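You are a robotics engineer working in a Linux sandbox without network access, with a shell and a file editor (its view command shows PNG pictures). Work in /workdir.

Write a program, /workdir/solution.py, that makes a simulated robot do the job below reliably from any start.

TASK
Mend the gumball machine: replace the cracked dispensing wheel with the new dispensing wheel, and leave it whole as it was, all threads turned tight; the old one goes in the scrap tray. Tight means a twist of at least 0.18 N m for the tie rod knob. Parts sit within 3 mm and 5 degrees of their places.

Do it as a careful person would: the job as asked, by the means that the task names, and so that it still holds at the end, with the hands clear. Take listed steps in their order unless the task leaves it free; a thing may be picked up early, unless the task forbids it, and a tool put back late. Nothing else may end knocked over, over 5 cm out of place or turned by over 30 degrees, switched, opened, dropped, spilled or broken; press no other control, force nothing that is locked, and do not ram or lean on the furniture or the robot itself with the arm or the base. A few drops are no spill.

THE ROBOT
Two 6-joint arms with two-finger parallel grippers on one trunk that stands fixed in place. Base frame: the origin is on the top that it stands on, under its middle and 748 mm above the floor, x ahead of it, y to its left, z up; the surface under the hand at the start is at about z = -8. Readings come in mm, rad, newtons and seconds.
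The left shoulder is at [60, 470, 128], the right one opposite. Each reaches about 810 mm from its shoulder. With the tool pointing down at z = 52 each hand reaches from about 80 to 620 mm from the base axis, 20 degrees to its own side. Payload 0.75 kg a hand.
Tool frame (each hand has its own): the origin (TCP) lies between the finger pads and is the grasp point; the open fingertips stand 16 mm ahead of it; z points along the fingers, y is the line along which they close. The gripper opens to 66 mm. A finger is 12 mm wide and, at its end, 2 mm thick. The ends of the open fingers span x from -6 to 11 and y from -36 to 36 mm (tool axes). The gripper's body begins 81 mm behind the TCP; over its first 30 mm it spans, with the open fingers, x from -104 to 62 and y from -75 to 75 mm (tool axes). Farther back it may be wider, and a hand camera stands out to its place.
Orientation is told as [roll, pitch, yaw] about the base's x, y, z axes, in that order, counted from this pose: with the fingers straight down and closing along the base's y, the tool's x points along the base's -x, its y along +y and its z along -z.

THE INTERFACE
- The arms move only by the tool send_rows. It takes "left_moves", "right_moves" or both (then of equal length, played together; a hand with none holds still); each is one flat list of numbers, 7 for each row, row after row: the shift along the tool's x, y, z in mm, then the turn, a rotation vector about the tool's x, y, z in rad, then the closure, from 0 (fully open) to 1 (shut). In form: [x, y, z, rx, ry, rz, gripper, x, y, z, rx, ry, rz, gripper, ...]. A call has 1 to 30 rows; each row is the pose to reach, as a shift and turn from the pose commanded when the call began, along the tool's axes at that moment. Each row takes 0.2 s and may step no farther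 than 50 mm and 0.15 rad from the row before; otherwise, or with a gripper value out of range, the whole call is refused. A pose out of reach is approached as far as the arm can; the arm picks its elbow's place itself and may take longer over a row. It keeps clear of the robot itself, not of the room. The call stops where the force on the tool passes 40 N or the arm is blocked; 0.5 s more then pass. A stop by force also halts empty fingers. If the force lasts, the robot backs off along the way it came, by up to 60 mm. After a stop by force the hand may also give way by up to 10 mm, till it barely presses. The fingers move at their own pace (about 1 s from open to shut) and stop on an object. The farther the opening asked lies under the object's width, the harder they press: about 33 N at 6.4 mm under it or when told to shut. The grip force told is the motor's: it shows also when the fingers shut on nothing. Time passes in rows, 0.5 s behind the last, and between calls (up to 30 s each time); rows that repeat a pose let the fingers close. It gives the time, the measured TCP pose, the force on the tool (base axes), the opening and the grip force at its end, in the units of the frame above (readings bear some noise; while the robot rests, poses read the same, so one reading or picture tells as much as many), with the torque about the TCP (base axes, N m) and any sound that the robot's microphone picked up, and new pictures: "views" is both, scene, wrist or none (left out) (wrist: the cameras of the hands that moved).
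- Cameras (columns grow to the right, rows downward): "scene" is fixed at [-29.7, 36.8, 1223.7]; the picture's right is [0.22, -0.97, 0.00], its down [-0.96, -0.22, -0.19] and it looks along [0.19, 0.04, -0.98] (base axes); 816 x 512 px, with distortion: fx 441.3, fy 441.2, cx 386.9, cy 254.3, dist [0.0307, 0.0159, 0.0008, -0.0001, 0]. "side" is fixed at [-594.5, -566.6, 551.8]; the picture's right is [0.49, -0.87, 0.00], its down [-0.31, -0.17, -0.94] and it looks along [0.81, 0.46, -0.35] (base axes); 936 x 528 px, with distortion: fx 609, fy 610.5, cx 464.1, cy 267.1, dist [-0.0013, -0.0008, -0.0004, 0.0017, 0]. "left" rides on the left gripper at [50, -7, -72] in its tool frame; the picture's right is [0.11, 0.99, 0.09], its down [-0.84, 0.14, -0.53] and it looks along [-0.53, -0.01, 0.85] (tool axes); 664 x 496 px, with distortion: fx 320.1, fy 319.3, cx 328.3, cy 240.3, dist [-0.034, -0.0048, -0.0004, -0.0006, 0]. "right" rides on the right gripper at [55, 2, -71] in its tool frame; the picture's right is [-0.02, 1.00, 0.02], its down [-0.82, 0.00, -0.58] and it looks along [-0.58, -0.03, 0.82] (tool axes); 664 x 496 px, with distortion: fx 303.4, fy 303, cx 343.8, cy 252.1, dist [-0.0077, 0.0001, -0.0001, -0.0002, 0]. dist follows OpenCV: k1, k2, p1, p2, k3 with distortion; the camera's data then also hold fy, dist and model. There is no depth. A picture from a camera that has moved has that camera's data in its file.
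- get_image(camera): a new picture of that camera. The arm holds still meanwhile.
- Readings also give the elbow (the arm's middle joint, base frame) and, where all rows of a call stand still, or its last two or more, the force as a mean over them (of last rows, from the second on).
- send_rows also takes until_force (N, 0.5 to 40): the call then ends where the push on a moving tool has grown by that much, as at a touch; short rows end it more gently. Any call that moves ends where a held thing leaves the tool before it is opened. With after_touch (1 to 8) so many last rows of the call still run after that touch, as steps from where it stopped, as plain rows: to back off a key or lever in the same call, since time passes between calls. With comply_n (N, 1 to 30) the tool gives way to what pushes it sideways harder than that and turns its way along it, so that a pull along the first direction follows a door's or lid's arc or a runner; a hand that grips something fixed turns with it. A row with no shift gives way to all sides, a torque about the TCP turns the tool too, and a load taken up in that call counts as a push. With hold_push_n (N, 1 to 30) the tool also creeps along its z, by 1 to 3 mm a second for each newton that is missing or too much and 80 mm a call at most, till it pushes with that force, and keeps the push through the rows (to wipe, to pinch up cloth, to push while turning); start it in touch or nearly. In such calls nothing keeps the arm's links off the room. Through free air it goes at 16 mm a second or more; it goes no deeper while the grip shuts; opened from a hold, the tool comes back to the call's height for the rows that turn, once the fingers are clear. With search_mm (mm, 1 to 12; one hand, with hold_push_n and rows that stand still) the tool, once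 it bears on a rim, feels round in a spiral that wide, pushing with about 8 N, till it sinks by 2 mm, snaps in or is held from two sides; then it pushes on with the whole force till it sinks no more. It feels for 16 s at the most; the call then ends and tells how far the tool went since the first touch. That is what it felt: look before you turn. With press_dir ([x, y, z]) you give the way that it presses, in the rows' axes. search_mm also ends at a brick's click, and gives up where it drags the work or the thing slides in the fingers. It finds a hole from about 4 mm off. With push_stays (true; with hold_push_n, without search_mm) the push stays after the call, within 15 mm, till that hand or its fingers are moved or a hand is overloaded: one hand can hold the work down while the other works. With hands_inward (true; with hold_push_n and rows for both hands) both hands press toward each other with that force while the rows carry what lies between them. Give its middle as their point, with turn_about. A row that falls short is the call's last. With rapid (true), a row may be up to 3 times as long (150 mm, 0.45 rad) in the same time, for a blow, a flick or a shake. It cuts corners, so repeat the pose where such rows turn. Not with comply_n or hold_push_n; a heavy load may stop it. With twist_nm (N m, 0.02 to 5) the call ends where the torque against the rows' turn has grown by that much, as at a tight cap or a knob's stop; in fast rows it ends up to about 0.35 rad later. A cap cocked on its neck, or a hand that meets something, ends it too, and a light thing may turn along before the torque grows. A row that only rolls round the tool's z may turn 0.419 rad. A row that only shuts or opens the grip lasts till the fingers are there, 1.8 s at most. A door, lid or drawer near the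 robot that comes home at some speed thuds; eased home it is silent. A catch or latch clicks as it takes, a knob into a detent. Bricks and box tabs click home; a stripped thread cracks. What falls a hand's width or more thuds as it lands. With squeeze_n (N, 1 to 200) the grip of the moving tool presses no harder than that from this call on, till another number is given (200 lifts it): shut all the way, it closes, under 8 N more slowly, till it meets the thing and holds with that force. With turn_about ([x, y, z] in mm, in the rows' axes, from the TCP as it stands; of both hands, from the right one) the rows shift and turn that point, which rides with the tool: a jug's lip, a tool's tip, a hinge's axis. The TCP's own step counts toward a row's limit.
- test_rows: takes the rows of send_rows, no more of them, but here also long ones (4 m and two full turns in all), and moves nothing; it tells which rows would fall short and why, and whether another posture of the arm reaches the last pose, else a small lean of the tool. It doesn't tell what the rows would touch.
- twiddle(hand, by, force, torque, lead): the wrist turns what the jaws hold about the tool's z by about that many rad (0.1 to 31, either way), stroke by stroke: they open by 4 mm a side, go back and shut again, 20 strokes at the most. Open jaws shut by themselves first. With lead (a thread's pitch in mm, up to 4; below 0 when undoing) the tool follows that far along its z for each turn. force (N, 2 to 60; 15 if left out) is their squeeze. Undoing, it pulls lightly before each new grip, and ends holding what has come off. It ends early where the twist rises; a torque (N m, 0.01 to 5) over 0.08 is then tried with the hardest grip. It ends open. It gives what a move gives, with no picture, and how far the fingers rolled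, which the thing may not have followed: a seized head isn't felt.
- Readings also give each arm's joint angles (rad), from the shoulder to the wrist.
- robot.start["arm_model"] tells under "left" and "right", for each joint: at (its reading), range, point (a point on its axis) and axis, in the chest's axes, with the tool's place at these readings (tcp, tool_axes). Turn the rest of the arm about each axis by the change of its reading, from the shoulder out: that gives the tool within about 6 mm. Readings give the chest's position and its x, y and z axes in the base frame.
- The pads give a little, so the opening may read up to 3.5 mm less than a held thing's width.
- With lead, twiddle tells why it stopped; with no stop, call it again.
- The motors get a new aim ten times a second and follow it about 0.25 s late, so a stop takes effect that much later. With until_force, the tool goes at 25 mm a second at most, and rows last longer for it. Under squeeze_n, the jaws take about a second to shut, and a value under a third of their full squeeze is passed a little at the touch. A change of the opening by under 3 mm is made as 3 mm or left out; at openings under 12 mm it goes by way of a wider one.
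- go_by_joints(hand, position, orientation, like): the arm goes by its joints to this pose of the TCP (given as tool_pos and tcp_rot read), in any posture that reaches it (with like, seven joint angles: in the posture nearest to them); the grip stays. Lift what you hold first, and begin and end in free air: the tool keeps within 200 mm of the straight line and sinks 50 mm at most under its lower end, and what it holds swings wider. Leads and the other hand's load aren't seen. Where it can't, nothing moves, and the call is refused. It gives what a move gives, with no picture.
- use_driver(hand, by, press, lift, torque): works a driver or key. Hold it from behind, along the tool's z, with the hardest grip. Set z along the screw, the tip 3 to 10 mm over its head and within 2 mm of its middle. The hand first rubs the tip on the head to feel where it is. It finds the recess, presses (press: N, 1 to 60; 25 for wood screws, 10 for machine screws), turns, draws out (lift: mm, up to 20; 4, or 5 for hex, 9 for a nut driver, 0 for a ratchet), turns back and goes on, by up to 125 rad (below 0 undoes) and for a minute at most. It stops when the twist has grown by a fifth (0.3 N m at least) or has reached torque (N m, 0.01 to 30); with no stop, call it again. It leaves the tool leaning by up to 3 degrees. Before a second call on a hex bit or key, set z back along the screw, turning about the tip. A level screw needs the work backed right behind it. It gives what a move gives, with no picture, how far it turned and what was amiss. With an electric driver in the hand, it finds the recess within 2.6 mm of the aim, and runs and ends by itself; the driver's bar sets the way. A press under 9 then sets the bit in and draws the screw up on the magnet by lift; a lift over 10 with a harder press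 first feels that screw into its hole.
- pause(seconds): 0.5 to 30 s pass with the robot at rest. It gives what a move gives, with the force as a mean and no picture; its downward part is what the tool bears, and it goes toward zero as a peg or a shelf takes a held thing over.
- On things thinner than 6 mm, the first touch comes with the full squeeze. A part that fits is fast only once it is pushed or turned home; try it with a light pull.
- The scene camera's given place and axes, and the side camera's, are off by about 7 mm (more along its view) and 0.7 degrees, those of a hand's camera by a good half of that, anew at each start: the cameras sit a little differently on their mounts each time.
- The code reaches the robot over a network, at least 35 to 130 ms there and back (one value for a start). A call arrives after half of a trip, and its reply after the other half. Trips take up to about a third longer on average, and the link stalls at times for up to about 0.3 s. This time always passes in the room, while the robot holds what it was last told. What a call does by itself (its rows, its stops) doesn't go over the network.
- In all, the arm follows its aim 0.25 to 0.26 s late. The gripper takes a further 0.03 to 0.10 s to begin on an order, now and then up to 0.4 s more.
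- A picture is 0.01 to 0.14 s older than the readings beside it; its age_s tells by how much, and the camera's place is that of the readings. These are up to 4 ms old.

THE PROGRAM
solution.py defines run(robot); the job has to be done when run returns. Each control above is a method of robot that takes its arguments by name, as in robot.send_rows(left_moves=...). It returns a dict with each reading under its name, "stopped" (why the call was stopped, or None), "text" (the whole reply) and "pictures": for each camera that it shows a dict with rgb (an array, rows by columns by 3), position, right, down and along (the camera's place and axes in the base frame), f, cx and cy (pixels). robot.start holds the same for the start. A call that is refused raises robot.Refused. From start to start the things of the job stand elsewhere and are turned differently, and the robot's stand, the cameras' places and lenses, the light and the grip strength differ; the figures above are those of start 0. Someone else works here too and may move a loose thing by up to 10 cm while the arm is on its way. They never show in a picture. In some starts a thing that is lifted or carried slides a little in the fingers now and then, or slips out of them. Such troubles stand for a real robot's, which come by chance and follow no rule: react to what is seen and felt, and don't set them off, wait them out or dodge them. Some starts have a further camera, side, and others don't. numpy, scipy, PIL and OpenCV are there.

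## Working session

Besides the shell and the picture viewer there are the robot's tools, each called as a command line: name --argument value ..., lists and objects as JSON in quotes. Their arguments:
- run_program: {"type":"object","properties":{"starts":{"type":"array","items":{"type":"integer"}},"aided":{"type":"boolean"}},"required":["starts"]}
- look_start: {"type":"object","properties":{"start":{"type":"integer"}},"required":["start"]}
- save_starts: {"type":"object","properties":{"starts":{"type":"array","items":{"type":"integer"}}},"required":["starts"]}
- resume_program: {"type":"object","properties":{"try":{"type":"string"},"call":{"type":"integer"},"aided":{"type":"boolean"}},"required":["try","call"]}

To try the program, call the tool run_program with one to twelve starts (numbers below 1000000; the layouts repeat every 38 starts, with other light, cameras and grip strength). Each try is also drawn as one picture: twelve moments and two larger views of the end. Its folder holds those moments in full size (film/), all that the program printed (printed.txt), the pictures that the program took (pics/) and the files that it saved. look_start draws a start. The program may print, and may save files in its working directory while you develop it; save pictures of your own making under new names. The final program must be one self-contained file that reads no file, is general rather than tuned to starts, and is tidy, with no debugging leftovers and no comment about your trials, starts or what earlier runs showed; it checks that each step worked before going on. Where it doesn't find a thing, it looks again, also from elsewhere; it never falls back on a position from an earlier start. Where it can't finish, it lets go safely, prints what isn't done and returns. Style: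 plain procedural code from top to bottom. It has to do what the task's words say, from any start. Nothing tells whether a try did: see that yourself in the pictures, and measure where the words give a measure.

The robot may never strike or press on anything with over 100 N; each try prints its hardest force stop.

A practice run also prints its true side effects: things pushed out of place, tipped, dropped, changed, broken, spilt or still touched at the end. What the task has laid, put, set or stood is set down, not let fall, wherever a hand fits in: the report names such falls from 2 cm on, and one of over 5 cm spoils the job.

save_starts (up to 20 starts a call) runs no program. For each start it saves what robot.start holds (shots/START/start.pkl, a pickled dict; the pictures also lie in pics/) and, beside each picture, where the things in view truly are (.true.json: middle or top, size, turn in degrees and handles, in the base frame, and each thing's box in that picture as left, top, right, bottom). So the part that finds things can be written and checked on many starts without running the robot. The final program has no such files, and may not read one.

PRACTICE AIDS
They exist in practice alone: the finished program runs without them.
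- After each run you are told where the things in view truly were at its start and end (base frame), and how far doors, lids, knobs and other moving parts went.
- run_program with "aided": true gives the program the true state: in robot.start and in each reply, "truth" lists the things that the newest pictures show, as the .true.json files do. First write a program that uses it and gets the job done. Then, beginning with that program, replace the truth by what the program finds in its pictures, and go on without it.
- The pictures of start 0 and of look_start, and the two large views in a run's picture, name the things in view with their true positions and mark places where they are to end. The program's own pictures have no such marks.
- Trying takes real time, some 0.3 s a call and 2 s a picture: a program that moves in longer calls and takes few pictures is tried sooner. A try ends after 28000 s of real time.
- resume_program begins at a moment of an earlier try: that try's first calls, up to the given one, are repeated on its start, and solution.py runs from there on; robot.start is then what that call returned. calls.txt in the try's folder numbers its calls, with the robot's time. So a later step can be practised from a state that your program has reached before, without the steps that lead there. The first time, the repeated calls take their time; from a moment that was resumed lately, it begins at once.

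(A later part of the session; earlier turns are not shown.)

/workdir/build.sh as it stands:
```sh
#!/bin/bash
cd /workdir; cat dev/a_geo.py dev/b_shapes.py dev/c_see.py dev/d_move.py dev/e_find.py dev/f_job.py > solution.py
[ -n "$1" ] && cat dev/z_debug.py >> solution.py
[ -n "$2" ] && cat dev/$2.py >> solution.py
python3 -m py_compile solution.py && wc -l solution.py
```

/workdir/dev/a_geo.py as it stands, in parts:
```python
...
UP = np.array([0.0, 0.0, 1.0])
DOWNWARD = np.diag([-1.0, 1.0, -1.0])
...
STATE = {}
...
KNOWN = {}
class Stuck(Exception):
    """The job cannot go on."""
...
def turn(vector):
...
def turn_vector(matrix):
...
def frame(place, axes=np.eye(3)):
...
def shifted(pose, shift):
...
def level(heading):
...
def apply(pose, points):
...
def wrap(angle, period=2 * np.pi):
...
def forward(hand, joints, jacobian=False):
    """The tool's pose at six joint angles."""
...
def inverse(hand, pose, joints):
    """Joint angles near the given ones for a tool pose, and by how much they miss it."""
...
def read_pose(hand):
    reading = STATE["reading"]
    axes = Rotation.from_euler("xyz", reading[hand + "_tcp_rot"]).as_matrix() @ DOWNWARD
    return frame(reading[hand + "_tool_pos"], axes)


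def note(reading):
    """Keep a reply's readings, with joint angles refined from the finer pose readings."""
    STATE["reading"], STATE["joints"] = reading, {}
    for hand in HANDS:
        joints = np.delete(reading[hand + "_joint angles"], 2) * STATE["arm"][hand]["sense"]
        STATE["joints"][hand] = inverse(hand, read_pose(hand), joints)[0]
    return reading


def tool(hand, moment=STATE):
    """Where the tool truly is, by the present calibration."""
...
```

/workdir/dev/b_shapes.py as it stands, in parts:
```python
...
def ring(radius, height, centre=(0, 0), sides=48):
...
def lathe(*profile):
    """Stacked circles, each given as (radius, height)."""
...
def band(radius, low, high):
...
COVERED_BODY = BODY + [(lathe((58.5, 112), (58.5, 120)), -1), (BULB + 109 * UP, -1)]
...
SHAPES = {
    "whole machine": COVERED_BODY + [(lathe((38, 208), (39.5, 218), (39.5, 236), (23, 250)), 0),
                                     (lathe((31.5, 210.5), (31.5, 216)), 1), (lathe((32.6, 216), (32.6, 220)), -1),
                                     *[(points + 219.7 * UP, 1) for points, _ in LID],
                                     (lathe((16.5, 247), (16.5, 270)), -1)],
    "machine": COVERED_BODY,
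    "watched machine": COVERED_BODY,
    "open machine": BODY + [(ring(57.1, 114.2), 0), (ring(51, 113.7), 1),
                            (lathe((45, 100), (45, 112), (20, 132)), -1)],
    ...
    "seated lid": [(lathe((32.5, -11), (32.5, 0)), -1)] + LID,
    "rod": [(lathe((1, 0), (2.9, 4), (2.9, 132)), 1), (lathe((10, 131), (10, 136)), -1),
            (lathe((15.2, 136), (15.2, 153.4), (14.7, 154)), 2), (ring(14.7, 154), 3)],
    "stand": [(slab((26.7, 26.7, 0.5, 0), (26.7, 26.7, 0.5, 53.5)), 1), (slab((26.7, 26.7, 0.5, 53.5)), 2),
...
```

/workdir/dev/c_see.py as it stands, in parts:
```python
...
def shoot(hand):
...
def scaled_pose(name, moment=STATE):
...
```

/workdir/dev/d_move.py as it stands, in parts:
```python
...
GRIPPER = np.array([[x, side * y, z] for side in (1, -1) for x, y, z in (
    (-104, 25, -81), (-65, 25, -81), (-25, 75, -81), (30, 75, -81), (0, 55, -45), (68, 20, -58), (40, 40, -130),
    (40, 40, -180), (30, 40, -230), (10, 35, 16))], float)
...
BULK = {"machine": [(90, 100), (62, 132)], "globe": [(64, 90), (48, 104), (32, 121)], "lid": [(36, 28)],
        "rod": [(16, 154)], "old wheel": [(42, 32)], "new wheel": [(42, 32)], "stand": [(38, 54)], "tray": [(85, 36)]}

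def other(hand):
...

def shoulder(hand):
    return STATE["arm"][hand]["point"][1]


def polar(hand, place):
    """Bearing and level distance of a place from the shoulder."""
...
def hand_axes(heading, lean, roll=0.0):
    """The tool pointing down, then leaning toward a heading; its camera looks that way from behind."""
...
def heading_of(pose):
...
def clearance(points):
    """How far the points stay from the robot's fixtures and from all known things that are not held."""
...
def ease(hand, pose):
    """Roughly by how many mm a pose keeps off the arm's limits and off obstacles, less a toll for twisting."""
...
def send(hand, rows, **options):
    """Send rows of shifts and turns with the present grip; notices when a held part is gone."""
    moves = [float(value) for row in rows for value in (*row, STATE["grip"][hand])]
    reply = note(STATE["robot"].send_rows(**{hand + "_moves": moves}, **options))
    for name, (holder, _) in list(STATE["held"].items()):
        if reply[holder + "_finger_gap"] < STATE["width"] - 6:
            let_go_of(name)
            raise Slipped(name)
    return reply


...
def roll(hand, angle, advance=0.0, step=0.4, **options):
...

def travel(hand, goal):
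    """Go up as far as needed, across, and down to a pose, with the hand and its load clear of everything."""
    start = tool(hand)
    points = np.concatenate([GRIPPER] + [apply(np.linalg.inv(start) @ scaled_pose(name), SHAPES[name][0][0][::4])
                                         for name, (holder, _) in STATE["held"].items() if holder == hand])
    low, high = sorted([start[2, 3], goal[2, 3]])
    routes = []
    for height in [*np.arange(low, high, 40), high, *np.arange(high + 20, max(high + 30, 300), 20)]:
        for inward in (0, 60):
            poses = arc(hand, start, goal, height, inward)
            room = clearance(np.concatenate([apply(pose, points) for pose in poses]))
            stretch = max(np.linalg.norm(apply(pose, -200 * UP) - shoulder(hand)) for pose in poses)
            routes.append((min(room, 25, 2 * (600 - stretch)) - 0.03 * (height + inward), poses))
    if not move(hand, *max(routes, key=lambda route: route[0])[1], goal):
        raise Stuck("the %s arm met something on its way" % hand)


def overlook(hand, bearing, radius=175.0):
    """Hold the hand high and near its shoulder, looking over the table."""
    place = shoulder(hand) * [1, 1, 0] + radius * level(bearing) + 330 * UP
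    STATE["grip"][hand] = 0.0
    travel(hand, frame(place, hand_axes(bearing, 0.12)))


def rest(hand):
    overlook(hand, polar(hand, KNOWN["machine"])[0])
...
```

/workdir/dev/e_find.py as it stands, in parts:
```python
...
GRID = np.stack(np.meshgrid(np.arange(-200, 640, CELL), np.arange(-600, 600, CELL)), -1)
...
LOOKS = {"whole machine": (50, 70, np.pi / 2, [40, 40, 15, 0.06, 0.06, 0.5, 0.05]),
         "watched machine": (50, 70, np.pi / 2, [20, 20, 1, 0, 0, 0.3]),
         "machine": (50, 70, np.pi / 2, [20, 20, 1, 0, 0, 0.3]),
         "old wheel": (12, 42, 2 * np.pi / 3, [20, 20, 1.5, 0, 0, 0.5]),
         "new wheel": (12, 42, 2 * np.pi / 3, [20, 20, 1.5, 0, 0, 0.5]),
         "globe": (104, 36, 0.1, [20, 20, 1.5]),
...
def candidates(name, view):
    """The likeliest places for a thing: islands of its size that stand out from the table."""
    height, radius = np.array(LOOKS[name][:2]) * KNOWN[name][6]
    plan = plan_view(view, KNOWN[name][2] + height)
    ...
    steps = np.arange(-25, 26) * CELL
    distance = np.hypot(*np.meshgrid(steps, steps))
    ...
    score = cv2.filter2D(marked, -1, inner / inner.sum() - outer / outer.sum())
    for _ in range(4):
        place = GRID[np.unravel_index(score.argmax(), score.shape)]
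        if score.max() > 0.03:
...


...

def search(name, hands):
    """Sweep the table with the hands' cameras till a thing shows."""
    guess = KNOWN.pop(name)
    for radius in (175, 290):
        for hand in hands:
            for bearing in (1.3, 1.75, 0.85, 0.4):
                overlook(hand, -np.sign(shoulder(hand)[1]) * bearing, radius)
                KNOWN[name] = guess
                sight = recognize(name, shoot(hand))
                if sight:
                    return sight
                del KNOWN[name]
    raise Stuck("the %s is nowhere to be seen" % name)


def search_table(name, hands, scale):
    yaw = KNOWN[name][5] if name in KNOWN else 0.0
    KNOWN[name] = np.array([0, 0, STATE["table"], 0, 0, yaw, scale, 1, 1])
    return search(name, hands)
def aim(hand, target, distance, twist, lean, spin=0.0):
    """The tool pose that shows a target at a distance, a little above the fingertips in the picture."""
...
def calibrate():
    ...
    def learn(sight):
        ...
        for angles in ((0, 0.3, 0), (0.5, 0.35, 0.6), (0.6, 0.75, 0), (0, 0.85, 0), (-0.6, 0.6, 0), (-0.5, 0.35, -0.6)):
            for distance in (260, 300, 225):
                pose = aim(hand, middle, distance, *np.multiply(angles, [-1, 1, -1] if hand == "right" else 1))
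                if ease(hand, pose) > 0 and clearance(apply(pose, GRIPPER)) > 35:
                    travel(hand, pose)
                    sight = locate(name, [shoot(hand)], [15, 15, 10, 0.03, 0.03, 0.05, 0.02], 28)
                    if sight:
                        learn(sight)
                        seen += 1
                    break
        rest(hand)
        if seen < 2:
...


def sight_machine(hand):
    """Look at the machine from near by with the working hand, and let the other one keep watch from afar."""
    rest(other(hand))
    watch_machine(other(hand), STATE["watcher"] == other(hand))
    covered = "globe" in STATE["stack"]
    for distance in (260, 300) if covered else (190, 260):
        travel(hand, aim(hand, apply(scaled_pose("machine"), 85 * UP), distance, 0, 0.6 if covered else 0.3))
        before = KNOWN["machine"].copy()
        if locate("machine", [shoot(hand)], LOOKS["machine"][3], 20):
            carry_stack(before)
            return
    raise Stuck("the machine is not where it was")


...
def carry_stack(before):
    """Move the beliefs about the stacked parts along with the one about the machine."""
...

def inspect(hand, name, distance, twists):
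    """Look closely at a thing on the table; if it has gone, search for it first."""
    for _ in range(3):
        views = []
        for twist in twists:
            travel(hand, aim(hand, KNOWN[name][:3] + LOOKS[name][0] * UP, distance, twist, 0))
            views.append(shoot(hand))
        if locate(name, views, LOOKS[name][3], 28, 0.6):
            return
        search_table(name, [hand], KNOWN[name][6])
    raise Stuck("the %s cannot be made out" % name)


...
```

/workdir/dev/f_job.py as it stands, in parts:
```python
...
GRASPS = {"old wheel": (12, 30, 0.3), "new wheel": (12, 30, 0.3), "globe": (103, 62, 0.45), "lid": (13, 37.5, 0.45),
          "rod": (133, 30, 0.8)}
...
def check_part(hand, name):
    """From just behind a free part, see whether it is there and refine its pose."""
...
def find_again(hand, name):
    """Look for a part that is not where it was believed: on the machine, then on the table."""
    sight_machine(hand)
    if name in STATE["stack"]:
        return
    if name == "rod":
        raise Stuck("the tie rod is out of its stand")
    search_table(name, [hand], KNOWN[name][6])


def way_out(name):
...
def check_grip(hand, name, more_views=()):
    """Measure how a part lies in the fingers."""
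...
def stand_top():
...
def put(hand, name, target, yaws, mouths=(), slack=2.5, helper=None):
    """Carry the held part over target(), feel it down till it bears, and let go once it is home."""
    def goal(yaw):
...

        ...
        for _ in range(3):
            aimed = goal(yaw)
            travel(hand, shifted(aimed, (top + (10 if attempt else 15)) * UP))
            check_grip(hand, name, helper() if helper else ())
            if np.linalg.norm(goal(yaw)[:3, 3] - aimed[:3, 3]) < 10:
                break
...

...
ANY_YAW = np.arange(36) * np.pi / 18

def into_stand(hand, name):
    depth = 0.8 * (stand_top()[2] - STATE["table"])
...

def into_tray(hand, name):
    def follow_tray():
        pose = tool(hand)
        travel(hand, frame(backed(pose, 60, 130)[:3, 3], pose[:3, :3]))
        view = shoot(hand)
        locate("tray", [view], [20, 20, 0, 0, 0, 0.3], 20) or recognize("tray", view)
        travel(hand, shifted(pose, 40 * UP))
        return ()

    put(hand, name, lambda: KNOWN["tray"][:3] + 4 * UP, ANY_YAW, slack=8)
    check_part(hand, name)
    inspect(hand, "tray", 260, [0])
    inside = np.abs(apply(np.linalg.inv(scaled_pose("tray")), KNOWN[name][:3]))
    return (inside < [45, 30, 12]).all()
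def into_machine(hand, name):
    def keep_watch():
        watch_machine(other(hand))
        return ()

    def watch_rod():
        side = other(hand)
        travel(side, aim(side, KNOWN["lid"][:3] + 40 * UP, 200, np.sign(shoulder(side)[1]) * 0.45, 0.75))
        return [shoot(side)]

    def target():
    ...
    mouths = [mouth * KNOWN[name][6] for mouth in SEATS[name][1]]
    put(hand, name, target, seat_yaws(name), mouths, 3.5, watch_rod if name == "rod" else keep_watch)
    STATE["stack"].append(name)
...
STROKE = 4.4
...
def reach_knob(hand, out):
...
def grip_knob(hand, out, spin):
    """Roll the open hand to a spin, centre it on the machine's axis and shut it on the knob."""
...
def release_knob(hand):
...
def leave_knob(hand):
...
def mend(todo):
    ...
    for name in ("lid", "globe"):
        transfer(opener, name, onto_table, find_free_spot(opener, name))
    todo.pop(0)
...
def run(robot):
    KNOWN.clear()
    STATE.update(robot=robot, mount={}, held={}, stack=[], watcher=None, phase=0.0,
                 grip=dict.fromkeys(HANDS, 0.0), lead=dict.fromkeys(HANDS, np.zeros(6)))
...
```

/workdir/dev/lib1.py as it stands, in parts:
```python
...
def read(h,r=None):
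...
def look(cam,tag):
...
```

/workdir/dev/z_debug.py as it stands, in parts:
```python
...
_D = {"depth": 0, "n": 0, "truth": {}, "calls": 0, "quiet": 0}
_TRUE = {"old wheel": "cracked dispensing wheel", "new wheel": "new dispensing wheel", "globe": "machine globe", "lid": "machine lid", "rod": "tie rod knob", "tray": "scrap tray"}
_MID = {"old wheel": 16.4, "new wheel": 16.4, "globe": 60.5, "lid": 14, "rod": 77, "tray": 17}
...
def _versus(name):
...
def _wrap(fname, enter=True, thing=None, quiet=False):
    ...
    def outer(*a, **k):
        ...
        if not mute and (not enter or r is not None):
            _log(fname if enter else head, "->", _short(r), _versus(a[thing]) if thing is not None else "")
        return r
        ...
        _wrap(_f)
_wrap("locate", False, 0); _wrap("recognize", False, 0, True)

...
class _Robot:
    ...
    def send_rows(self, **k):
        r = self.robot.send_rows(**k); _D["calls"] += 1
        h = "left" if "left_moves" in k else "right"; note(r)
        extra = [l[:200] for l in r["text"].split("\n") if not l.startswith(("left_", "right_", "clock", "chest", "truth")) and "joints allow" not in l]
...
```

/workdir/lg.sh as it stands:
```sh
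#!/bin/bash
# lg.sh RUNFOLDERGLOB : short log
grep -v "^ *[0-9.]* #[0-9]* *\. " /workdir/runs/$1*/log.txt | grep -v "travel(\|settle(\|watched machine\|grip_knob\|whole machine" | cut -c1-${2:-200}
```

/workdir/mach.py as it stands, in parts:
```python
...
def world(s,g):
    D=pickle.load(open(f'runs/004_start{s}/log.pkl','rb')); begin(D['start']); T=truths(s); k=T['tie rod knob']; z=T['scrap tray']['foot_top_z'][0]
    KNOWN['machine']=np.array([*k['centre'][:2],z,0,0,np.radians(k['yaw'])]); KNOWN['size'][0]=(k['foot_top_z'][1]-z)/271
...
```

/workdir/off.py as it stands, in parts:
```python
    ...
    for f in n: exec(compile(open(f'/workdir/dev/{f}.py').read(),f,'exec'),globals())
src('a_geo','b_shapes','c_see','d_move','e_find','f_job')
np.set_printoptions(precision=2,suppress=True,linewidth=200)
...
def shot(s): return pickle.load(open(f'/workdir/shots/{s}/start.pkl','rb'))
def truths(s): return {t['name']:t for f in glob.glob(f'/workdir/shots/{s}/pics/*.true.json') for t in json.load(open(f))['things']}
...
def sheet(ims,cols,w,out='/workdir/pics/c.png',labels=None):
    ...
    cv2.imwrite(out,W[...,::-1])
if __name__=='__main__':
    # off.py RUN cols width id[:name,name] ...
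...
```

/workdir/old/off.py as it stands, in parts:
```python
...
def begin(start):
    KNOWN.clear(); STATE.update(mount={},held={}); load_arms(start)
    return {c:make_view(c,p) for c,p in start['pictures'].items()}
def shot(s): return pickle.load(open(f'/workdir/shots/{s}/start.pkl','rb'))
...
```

View /workdir/pics/c.png

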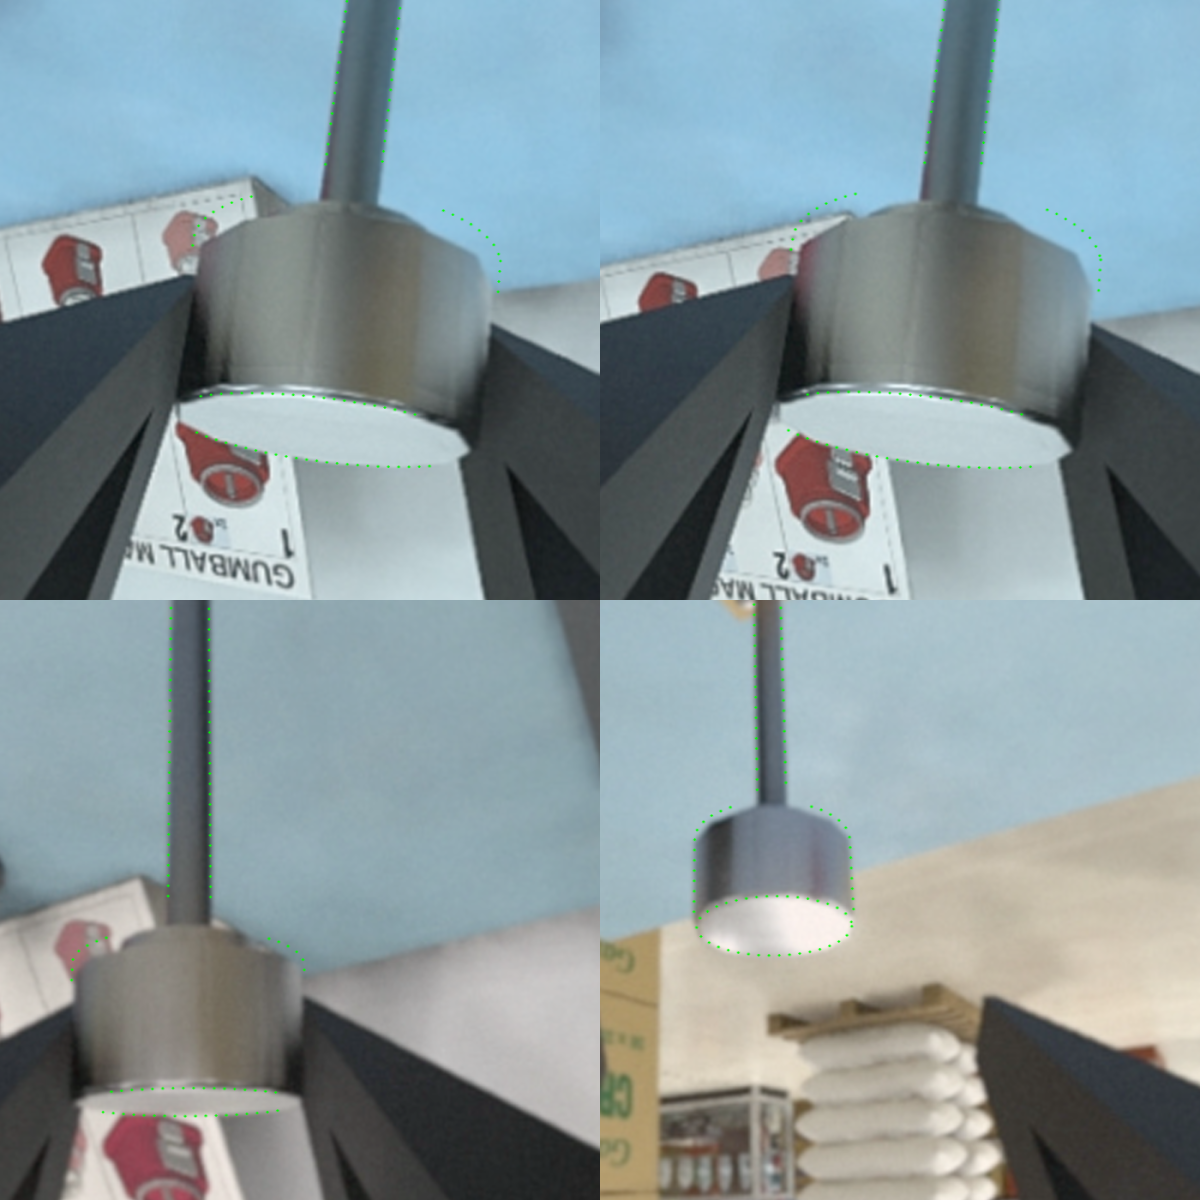

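```bash
cd /workdir && cat > ed.py <<'EOF'
def sub(f,a,b,n=1):
    p='/workdir/dev/%s.py'%f; s=open(p).read(); assert s.count(a)==n,(f,s.count(a),a[:70]); open(p,'w').write(s.replace(a,b))
def fn(f,name,new):
    """replace a whole top-level function"""
    import re
    p='/workdir/dev/%s.py'%f; s=open(p).read()
    m=re.search(r'^def %s\(.*?(?=\n\n\n\S|\Z)'%name,s,re.S|re.M); assert m,name
    end=m.end(); new=new.strip('\n')
    if not new: s=s[:m.start()]+s[end+3:]
    else: s=s[:m.start()]+new+('\n' if end==len(s) else '')+s[end:]
    open(p,'w').write(s)
EOF
python3 - <<'EOF'
from ed import *
sub('b_shapes','''    "rod": [(lathe((1, 0), (2.9, 4), (2.9, 132)), 1), (lathe((10, 131), (10, 136)), -1),
            (lathe((15.2, 136), (15.2, 153.4), (14.7, 154)), 2), (ring(14.7, 154), 3)],''','''    "rod": [(lathe((1, 0), (3, 4), (3, 134)), 1), (lathe((10, 133), (10, 138)), -1),
            (lathe((15.1, 138), (15.1, 153.4), (14.7, 154)), 2), (ring(14.7, 154), 3)],''')
sub('b_shapes','''    "watched machine": COVERED_BODY,
''','')
fn('d_move','move','''
def plan(hand, poses, step):
    """The joint angles on straight lines from pose to pose, or None if the arm cannot follow them."""
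    path, start, joints = [], tool(hand), STATE["joints"][hand] + KNOWN[hand][:6]
    least, most = STATE["arm"][hand]["range"].T
    for pose in poses:
        shift, swing = pose[:3, 3] - start[:3, 3], turn_vector(pose[:3, :3] @ start[:3, :3].T)
        count = int(max(np.linalg.norm(shift) / step, np.linalg.norm(swing) / 0.1)) + 1
        for share in np.arange(1, count + 1) / count:
            between = frame(start[:3, 3] + share * shift, turn(share * swing) @ start[:3, :3])
            joints, miss = inverse(hand, between, joints)
            path.append(joints - KNOWN[hand][:6])
            if miss > 5 or (path[-1] < least).any() or (path[-1] > most).any():
                return None
        start = pose
    return path


def move(hand, *poses, step=36.0):
    """Go from pose to pose and tell whether nothing stopped it. Each joint is led by its friction's dead band."""
    path = plan(hand, poses, step)
    if not path:
        raise Stuck("a place is out of the %s arm's reach" % hand)
    dead_band = np.array([4.5, np.clip(polar(hand, poses[-1][:3, 3])[1] / 55, 3, 9), 8.5, 2.3, 2.5, 5]) / 1000
    for first in range(0, len(path), 30):
        at, lead, rows = STATE["joints"][hand], STATE["lead"][hand], []
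        undo = np.linalg.inv(forward(hand, at + lead))
        for joints in path[first:first + 30]:
            moving = np.abs(joints - at) > 0.0012
            lead, at = np.where(moving, np.sign(joints - at) * dead_band, lead), np.where(moving, joints, at)
            row = undo @ forward(hand, at + lead)
            rows.append([*row[:3, 3], *turn_vector(row[:3, :3])])
        STATE["lead"][hand] = np.zeros(6)
        if send(hand, rows)["stopped"] or np.linalg.norm((read_pose(hand) - forward(hand, at))[:3, 3]) > 15:
            return False
        STATE["lead"][hand] = np.clip(at + lead - STATE["joints"][hand], -dead_band, dead_band)
    return True
''')
fn('d_move','arc','''
def arc(hand, start, goal, height, inward, ramp):
    """Poses on a swing round the shoulder: up to a height over a ramp's length, and drawn inward halfway."""
    (bearing, radius), (last_bearing, last_radius) = polar(hand, start[:3, 3]), polar(hand, goal[:3, 3])
    swing = last_bearing - bearing + wrap(heading_of(goal) - last_bearing) - wrap(heading_of(start) - bearing)
    rest = turn_vector((turn(swing * UP) @ start[:3, :3]).T @ goal[:3, :3])
    length = np.linalg.norm(goal[:2, 3] - start[:2, 3]) + 30 * abs(swing)
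    poses = []
    for share in np.linspace(0, 1, int(length / 30) + 2):
        out = radius + share * (last_radius - radius) - inward * np.sin(share * np.pi)
        place = shoulder(hand) + out * level(bearing + share * (last_bearing - bearing))
        place[2] = start[2, 3] + share * (goal[2, 3] - start[2, 3])
        place[2] += max(height - place[2], 0) * (min(min(share, 1 - share) * length / ramp, 1) if ramp else 1)
        poses.append(frame(place, turn(share * swing * UP) @ start[:3, :3] @ turn(share * rest)))
    return poses
''')
fn('d_move','travel','''
def travel(hand, goal):
    """Go up as far as needed, across, and down to a pose, with the hand and its load clear of everything."""
    start = tool(hand)
    points = np.concatenate([GRIPPER] + [apply(np.linalg.inv(start) @ scaled_pose(name), SHAPES[name][0][0][::4])
                                         for name in held_by(hand)])
    low, high = sorted([start[2, 3], goal[2, 3]])
    routes = []
    for height in [*np.arange(low, high, 40), high, *np.arange(high + 20, max(high + 30, 300), 20)]:
        for inward, ramp in ((0, 0), (60, 0), (0, 100)):
            poses = arc(hand, start, goal, height, inward, ramp)
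            room = clearance(np.concatenate([apply(pose, points) for pose in poses]))
            stretch = max(np.linalg.norm(apply(pose, -200 * UP) - shoulder(hand)) for pose in poses)
            routes.append((min(room, 25, 2 * (600 - stretch)) - 0.03 * (height + inward + ramp), room, poses))
    for _, room, poses in sorted(routes, key=lambda route: -route[0]):
        if room > 0 and plan(hand, poses + [goal], 36):
            if move(hand, *poses, goal):
                return
            break
    raise Stuck("the %s arm finds no free way" % hand)
''')
fn('d_move','overlook','''
def overlook(hand, bearing, radius=175.0):
    """Hold the hand high above everything, looking over the table; an empty hand opens to see more."""
    place = shoulder(hand) * [1, 1, 0] + radius * level(bearing) + 330 * UP
    if np.linalg.norm(tool(hand)[:3, 3] - place) > 10:
        STATE["grip"][hand] = float(bool(held_by(hand)))
        travel(hand, frame(place, hand_axes(bearing, 0.12)))
''')
sub('d_move','''def shoulder(hand):''','''def held_by(hand):
    return [name for name, (holder, _) in STATE["held"].items() if holder == hand]


def shoulder(hand):''')
sub('e_find','''         "watched machine": (50, 70, np.pi / 2, [20, 20, 1, 0, 0, 0.3]),
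''','')
sub('e_find','''    for _ in range(4):
        place = GRID''','''    score[np.linalg.norm(GRID - shoulder(view["hand"])[:2], axis=2) > 660] = 0
    for _ in range(4):
        place = GRID''')
fn('e_find','search','''
def search(name, hands):
    """Sweep the table with the hands' cameras till a thing shows, and shows again in a second, aimed look."""
    guess = KNOWN.pop(name)
    for radius, bearings in ((175, [1.3]), (175, [1.75, 0.85]), (290, [0.4, 0.85, 1.3, 1.75])):
        for hand in hands:
            for bearing in bearings:
                overlook(hand, -np.sign(shoulder(hand)[1]) * bearing, radius)
                KNOWN[name] = guess
                if recognize(name, shoot(hand)):
                    toward, distance = polar(hand, KNOWN[name])
                    overlook(hand, toward, np.clip(distance - (260 if "machine" in name else 120), 175, 380))
                    sight = locate(name, [shoot(hand)], LOOKS[name][3], 20, 0.7)
                    if sight and sight["count"] > 40:
                        return sight
                del KNOWN[name]
    raise Stuck("the %s is nowhere to be seen" % name)
''')
fn('e_find','aim','''
def look_at(hand, target, distance, twist=0.0, lean=0.0, spin=0.0):
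    """Picture a target just above the fingertips, about as asked. Returns a list of that view, or an empty one."""
    for farther, flatter in ((1, 0), (1.15, 0), (1, 0.2), (0.87, 0), (1.3, 0), (1.3, 0.2), (1, -0.25)):
        axes = hand_axes(polar(hand, target)[0] + twist, lean + flatter, spin)
        pose = frame(target - axes @ apply(STATE["mount"][hand], farther * distance * np.array([0, -0.2, 0.98])), axes)
        if ease(hand, pose) > 0 and clearance(apply(pose, GRIPPER)) > 30:
            STATE["grip"][hand] = 0.0
            travel(hand, pose)
            return [shoot(hand)]
    return []
''')
sub('e_find','''            for distance in (260, 300, 225):
                pose = aim(hand, middle, distance, *np.multiply(angles, [-1, 1, -1] if hand == "right" else 1))
                if ease(hand, pose) > 0 and clearance(apply(pose, GRIPPER)) > 35:
                    travel(hand, pose)
                    sight = locate(name, [shoot(hand)], [15, 15, 10, 0.03, 0.03, 0.05, 0.02], 28)
                    if sight:
                        learn(sight)
                        seen += 1
                    break
''','''            for view in look_at(hand, middle, 260, *np.multiply(angles, [-1, 1, -1] if hand == "right" else 1)):
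                sight = locate(name, [view], [15, 15, 10, 0.03, 0.03, 0.05, 0.02], 28)
                if sight:
                    learn(sight)
                    seen += 1
''')
fn('e_find','sight_machine','''
def sight_machine(hand):
    """Look at the machine from near by with the working hand, and let the other one keep watch from afar."""
    rest(other(hand))
    watch_machine(other(hand))
    before, covered = KNOWN["machine"].copy(), "globe" in STATE["stack"]
    for twist in (0, 0.3, -0.3):
        views = look_at(hand, apply(scaled_pose("machine"), 85 * UP), 190 + 70 * covered, twist, 0.3 + 0.3 * covered)
        if views and locate("machine", views, LOOKS["machine"][3], 20):
            return carry_stack(before)
    raise Stuck("the machine cannot be made out")
''')
fn('e_find','watch_machine','''
def watch_machine(hand, doubt=0.0):
    """Follow the machine with a resting hand's camera, unless it has shifted by less than the doubt."""
    before, view = KNOWN["machine"].copy(), shoot(hand)
    if not locate("machine", [view], [20, 20, 0, 0, 0, 0.3], least=0.6):
        recognize("machine", view)
    if np.linalg.norm(KNOWN["machine"][:2] - before[:2]) < doubt:
        KNOWN["machine"] = before
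    carry_stack(before)
''')
fn('e_find','inspect','''
def inspect(hand, name, distance, twists):
    """Look closely at a thing on the table; if it has gone, search for it first."""
    for _ in range(3):
        views = [view for twist in twists for view in look_at(hand, KNOWN[name][:3] + LOOKS[name][0] * UP, distance, twist)]
        if views and locate(name, views, LOOKS[name][3], 28, 0.6):
            return
        search_table(name, [hand], KNOWN[name][6])
    raise Stuck("the %s cannot be made out" % name)
''')
fn('f_job','into_stand','''
def watch_rod(hand):
    """The held rod's tip is out of its own hand's sight, so the other hand looks at it from the side."""
    side = other(hand)
    return look_at(side, KNOWN["lid"][:3] + 50 * UP, 200, np.sign(shoulder(side)[1]) * 0.45, 0.75)


def into_stand(hand, name):
    check_grip(hand, name, watch_rod(hand))
    rest(other(hand))
    depth = 0.82 * (stand_top()[2] - STATE["table"])
    put(hand, name, lambda: stand_top() - depth * UP, ANY_YAW, [depth], depth - 18)
    return True
''')
fn('f_job','into_tray','''
def into_tray(hand, name):
    def follow_tray():
        if not locate("tray", [shoot(hand)], [20, 20, 0, 0, 0, 0.3], 20):
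            search_table("tray", [hand], KNOWN["tray"][6])
        return []

    put(hand, name, lambda: KNOWN["tray"][:3] + 4 * UP, ANY_YAW, [35], 8, follow_tray)
    check_part(hand, name)
    inspect(hand, "tray", 260, [0])
    inside = np.abs(apply(np.linalg.inv(scaled_pose("tray")), KNOWN[name][:3]))
    return (inside < [45, 30, 12]).all()
''')
sub('f_job','''        watch_machine(other(hand))
        return ()

    def watch_rod():
        side = other(hand)
        travel(side, aim(side, KNOWN["lid"][:3] + 40 * UP, 200, np.sign(shoulder(side)[1]) * 0.45, 0.75))
        return [shoot(side)]
''','''        if name == "rod":
            return watch_rod(hand)
        watch_machine(other(hand), 2.5)
        return []
''')
sub('f_job','watch_rod if name == "rod" else keep_watch','keep_watch')
sub('f_job','watcher=None, ','')
sub('f_job','''            if np.linalg.norm(goal(yaw)[:3, 3] - aimed[:3, 3]) < 10:''','''            if np.linalg.norm(goal(yaw)[:2, 3] - tool(hand)[:2, 3]) < 12:''')
sub('f_job','''            aimed = goal(yaw)
            travel(hand, shifted(aimed, ''','''            travel(hand, shifted(goal(yaw), ''')
sub('z_debug','''_wrap("locate", False, 0)''','''_wrap("watch_machine", False, None, True); _wrap("locate", False, 0)''')
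sub('z_debug','''_versus(a[thing]) if thing is not None else "")''','''_versus(a[thing]) if thing is not None else _versus("machine") if fname == "watch_machine" else "")''')
EOF
sed -i 's/watched machine/watch_machine/' lg.sh
cat > mock.py <<'EOF'
# kinematic mock: perfect robot, perfect vision; finds reach / clearance problems on all layouts
from off import *
import off,traceback
G=vars(off)
class Robot:
    class Refused(Exception): pass
    def __init__(s,start): s.start=start; s.r={k:v for k,v in start.items() if k!='pictures'}; s.r['stopped']=None; s.t=0; s.minroom=(99,''); s.turn=0
    def send_rows(s,twist_nm=None,**k):
        h='left' if 'left_moves' in k else 'right'; rows=np.reshape(k[h+'_moves'],(-1,7)); assert len(rows)<=30
        p0=read_pose(h); q=STATE['joints'][h]; last=np.eye(4); lo,hi=STATE['arm'][h]['range'].T
        for r in rows:
            f=frame(r[:3],turn(r[3:6])); d=np.linalg.inv(last)@f; last=f; w=turn_vector(d[:3,:3])
            if np.linalg.norm(d[:3,3])>50 or np.linalg.norm(w)>(.419 if np.abs(w[:2]).max()<1e-6 else .15): raise s.Refused('step')
            q,miss=inverse(h,p0@f,q)
            if miss>6 or (q<lo-.02).any() or (q>hi+.02).any(): raise Exception('reach %s %s'%(q,miss))
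        q=q-(np.clip(q-STATE['joints'][h],-1,1)*0)
        p=forward(h,q); r=dict(s.r); r[h+'_tool_pos']=p[:3,3]; r[h+'_tcp_rot']=Rotation.from_matrix(p[:3,:3]@DOWNWARD).as_euler('xyz')
        r[h+'_joint angles']=np.insert(q*STATE['arm'][h]['sense'],2,0); r[h+'_finger_gap']=66*(1-rows[-1,6]) if rows[-1,6]<1 else s.width
        s.t+=.6+.2*len(rows); s.r=r; return r
def one(n,seed,jit=0):
    rng=np.random.default_rng(seed); T=truths(n); st=shot(n); R=Robot(st); sc=T['tie rod knob']['size'][2]/154; z=T['scrap tray']['foot_top_z'][0]
    def P(k,y=0,s=sc): return np.r_[np.array(T[k]['centre'][:2])+rng.uniform(-jit,jit,2),z,0,0,np.radians(T[k]['yaw']+y),s,1,1]
    W={'machine':P('tie rod knob'),'tray':P('scrap tray',0,1),'new wheel':P('new dispensing wheel',rng.uniform(0,120) if jit else 0)}
    side=-np.sign(W['tray'][1]); W['stand']=np.r_[W['machine'][0]+rng.uniform(-10,45),min(abs(W['machine'][1]+side*rng.uniform(240,340)),335)*side,z,0,0,0,sc,1,1]
    def locate(name,views,*a,**k):
        if name=='whole machine': KNOWN[name]=W['machine'].copy()
        elif name in W and not KNOWN[name][:2].any(): KNOWN[name]=W[name].copy()
        elif name=='old wheel' and name in STATE['stack']: KNOWN[name][5]=W['machine'][5]
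        return {'view':None,'name':name,'count':99}
    def recognize(name,view,places=None):
        if name in W and not places and polar(view['hand'],W[name])[1]>660: return None
        return locate(name,[view])
    def lower(hand,goal,mouths,*a): move(hand,goal,step=10); return 0
    take0=G.setdefault('take0',G['take'])
    def take(hand,name): R.width=GRASPS[name][1]*sc; R.what=name; r=take0(hand,name); log.append('%s %.1f'%(name[:3],wrap(heading_of(tool(hand))-polar(hand,tool(hand)[:3,3])[0]))); return r
    def screw(hand):
        R.width=30*sc; reach_knob(hand,8); grip_knob(hand,8,-STROKE/2); roll(hand,STROKE,1.5); release_knob(hand); leave_knob(hand)
    f0=G.setdefault('f0',G['find_free_spot'])
    def ffs(h,n): s=f0(h,n); log.append('@%d,%d'%tuple(s[:2])); return s
    G.update(locate=locate,recognize=recognize,shoot=lambda h:{'hand':h},fit=lambda *a:[],adjust=lambda *a:0,plan_view=lambda *a:0,lower=lower,take=take,unscrew=screw,screw_in=screw,find_free_spot=ffs,
      unlike_table=lambda p:(np.zeros(GRID.shape[:2]),(GRID[...,0]>-45)&(GRID[...,0]<400)))
    log=[]; G['print']=lambda *a:log.append(a[0][:60]) if 'mended' not in a[0] else 0
    m0=G.setdefault('m0',G['mend'])
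    def mend(t):
        try: m0(t)
        except Exception as e: log.append('FAIL '+'>'.join(f.name for f in traceback.extract_tb(e.__traceback__)[2:])+' '+getattr(R,'what','')+' '+repr(e)[:60]+' stand %s'%W['stand'][:2].round())
    G['mend']=mend; run(R); return '%d t%d %s'%(n,R.t,' | '.join(log))
if __name__=='__main__':
    import builtins
    seed,jit=int(sys.argv[1]),float(sys.argv[2])
    for n in map(int,sys.argv[3:] or range(38)): builtins.print(one(n,seed*100+n,jit),flush=True)
EOF
./build.sh debug && time python3 mock.py 0 0 | cut -c1-220
```

```text
1343 solution.py
0 t238 rod 0.0 | @88,136 | lid 0.0 | FAIL ffs>find_free_spot lid Stuck('there is no free spot for the globe') stand [219. 286.]
1 t227 rod 0.0 | @56,168 | lid 0.0 | FAIL ffs>find_free_spot lid Stuck('there is no free spot for the globe') stand [222. 320.]
2 t223 rod -0.0 | @88,136 | lid 0.0 | FAIL ffs>find_free_spot lid Stuck('there is no free spot for the globe') stand [201. 224.]
3 t193 rod -0.0 | FAIL ffs>find_free_spot rod Stuck('there is no free spot for the lid') stand [ 165. -246.]
4 t221 rod -0.0 | @56,168 | lid 0.0 | FAIL ffs>find_free_spot lid Stuck('there is no free spot for the globe') stand [190. 258.]
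5 t185 rod -0.0 | FAIL ffs>find_free_spot rod Stuck('there is no free spot for the lid') stand [182. 223.]
6 t211 rod -0.0 | FAIL ffs>find_free_spot rod Stuck('there is no free spot for the lid') stand [227. 335.]
7 t207 rod -0.0 | FAIL ffs>find_free_spot rod Stuck('there is no free spot for the lid') stand [184. 335.]
8 t238 rod -0.0 | @88,136 | lid -0.0 | FAIL ffs>find_free_spot lid Stuck('there is no free spot for the globe') stand [209. 254.]
9 t240 rod 0.0 | @88,168 | lid -0.0 | FAIL ffs>find_free_spot lid Stuck('there is no free spot for the globe') stand [239. 332.]
10 t385 rod -0.0 | @120,136 | lid 0.0 | @280,104 | glo 0.0 | old -0.0 | new 1.5 | new 0.0 | new -0.0 | new 0.0 | new -0.0 | FAIL transfer new wheel Stuck('the new wheel does not stay where it belongs') stand [196. 279.]
11 t225 rod -0.0 | @56,168 | lid -0.0 | FAIL ffs>find_free_spot lid Stuck('there is no free spot for the globe') stand [192. 210.]
12 t222 rod 0.0 | @56,168 | lid 0.0 | FAIL ffs>find_free_spot lid Stuck('there is no free spot for the globe') stand [180. 246.]
13 t199 rod 0.0 | FAIL ffs>find_free_spot rod Stuck('there is no free spot for the lid') stand [209. 275.]
14 t202 rod -0.0 | FAIL ffs>find_free_spot rod Stuck('there is no free spot for the lid') stand [217. 335.]
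15 t235 rod 0.0 | @88,136 | lid 0.0 | FAIL ffs>find_free_spot lid Stuck('there is no free spot for the globe') stand [223. 256.]
16 t377 rod 0.0 | @88,168 | lid -0.0 | @280,168 | glo -0.0 | old -0.0 | new 0.3 | new 0.0 | new -0.0 | new 0.0 | new -0.0 | FAIL transfer new wheel Stuck('the new wheel does not stay where it belongs') stand [226. 317.]
17 t237 rod -0.0 | @88,136 | lid 0.0 | FAIL ffs>find_free_spot lid Stuck('there is no free spot for the globe') stand [200. 242.]
18 t231 rod -0.0 | @120,168 | lid 0.0 | FAIL ffs>find_free_spot lid Stuck('there is no free spot for the globe') stand [224. 283.]
19 t374 rod 0.0 | @56,168 | lid -0.0 | @280,168 | glo -0.0 | old 0.0 | new 0.0 | new 0.0 | new -0.0 | new 0.0 | new -0.0 | FAIL transfer new wheel Stuck('the new wheel does not stay where it belongs') stand [193. 304.]
20 t377 rod 0.0 | @56,168 | lid 0.0 | @216,200 | glo -0.0 | old 0.0 | new 0.0 | new -0.0 | new 0.0 | new -0.0 | new 0.0 | FAIL transfer new wheel Stuck('the new wheel does not stay where it belongs') stand [175. 335.]
21 t219 rod 0.0 | @280,136 | lid 0.0 | FAIL ffs>find_free_spot lid Stuck('there is no free spot for the globe') stand [156. 237.]
22 t377 rod -0.0 | @88,168 | lid -0.0 | @280,168 | glo -0.0 | old 0.0 | new 0.4 | new 0.0 | new -0.0 | new 0.0 | new -0.0 | FAIL transfer new wheel Stuck('the new wheel does not stay where it belongs') stand [209. 322.]
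23 t208 rod -0.0 | FAIL ffs>find_free_spot rod Stuck('there is no free spot for the lid') stand [208. 332.]
24 t193 rod -0.0 | FAIL ffs>find_free_spot rod Stuck('there is no free spot for the lid') stand [185. 266.]
25 t205 rod -0.0 | FAIL ffs>find_free_spot rod Stuck('there is no free spot for the lid') stand [226. 335.]
26 t223 rod 0.0 | @56,168 | lid -0.0 | FAIL ffs>find_free_spot lid Stuck('there is no free spot for the globe') stand [192. 224.]
27 t370 rod 0.0 | @56,168 | lid -0.0 | @280,168 | glo -0.0 | old 0.0 | new -0.6 | new -0.0 | new 0.0 | new -0.0 | new 0.0 | FAIL transfer new wheel Stuck('the new wheel does not stay where it belongs') stand [166. 276.]
28 t376 rod 0.0 | @88,168 | lid -0.0 | @280,168 | glo 0.0 | old -0.0 | new 0.4 | new 0.0 | new -0.0 | new 0.0 | new -0.0 | FAIL transfer new wheel Stuck('the new wheel does not stay where it belongs') stand [225. 335.]
29 t371 rod -0.0 | @56,168 | lid -0.0 | @280,168 | glo -0.0 | old -0.0 | new -0.3 | new -0.0 | new 0.0 | new -0.0 | new 0.0 | FAIL transfer new wheel Stuck('the new wheel does not stay where it belongs') stand [172. 288.
30 t219 rod -0.0 | @56,168 | lid 0.0 | FAIL ffs>find_free_spot lid Stuck('there is no free spot for the globe') stand [198. 210.]
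31 t204 rod -0.0 | FAIL ffs>find_free_spot rod Stuck('there is no free spot for the lid') stand [187. 314.]
32 t188 rod -0.0 | FAIL ffs>find_free_spot rod Stuck('there is no free spot for the lid') stand [216. 335.]
33 t210 rod 0.0 | @280,168 | lid -0.0 | FAIL ffs>find_free_spot lid Stuck('there is no free spot for the globe') stand [179. 298.]
34 t385 rod -0.0 | @88,136 | lid -0.0 | @280,136 | glo 0.0 | old -0.0 | new 1.5 | new 0.0 | new -0.0 | new 0.0 | new -0.0 | FAIL transfer new wheel Stuck('the new wheel does not stay where it belongs') stand [224. 292.]
35 t369 rod 0.0 | @56,168 | lid -0.0 | @280,200 | glo 0.0 | old -0.0 | new -0.0 | new -0.0 | new 0.0 | new -0.0 | new 0.0 | FAIL transfer new wheel Stuck('the new wheel does not stay where it belongs') stand [202. 335.]
36 t378 rod -0.0 | @88,168 | lid -0.0 | @248,168 | glo 0.0 | old -0.0 | new -1.2 | new -0.0 | new 0.0 | new -0.0 | new 0.0 | FAIL transfer new wheel Stuck('the new wheel does not stay where it belongs') stand [188. 298.]
37 t227 rod 0.0 | @88,136 | lid 0.0 | FAIL ffs>find_free_spot lid Stuck('there is no free spot for the globe') stand [220. 210.]
real	1m32.357s
user	1m32.319s
sys	0m0.320s
```

```bash
cd /workdir && cat > t1.py <<'EOF'
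from off import *
ims=[]
X,Y=np.meshgrid(np.arange(700,-200,-4.),np.arange(650,-650,-4.),indexing='ij')
for n in range(38):
    p=shot(n)['pictures']['scene']; P=np.dstack([X,Y,X*0-5]).reshape(-1,3)
    c=(P-p['position'])@np.transpose([p['right'],p['down'],p['along']])
    px=cv2.projectPoints(c,np.zeros(3),np.zeros(3),np.array([[p['f'],0,p['cx']],[0,p['fy'],p['cy']],[0,0,1]]),np.array(p['dist']))[0].reshape(*X.shape,2)
    im=cv2.remap(np.ascontiguousarray(p['rgb']),px.astype(np.float32),None,cv2.INTER_LINEAR)
    for y in (470,-470):
        for r in (300,500): cv2.circle(im,(int((650-y)/4),160),r//4,(0,255,0),1)
    ims.append(im)
sheet(ims,7,260,labels=list(range(38)))
EOF
python3 t1.py
```

```text
(no output)
```

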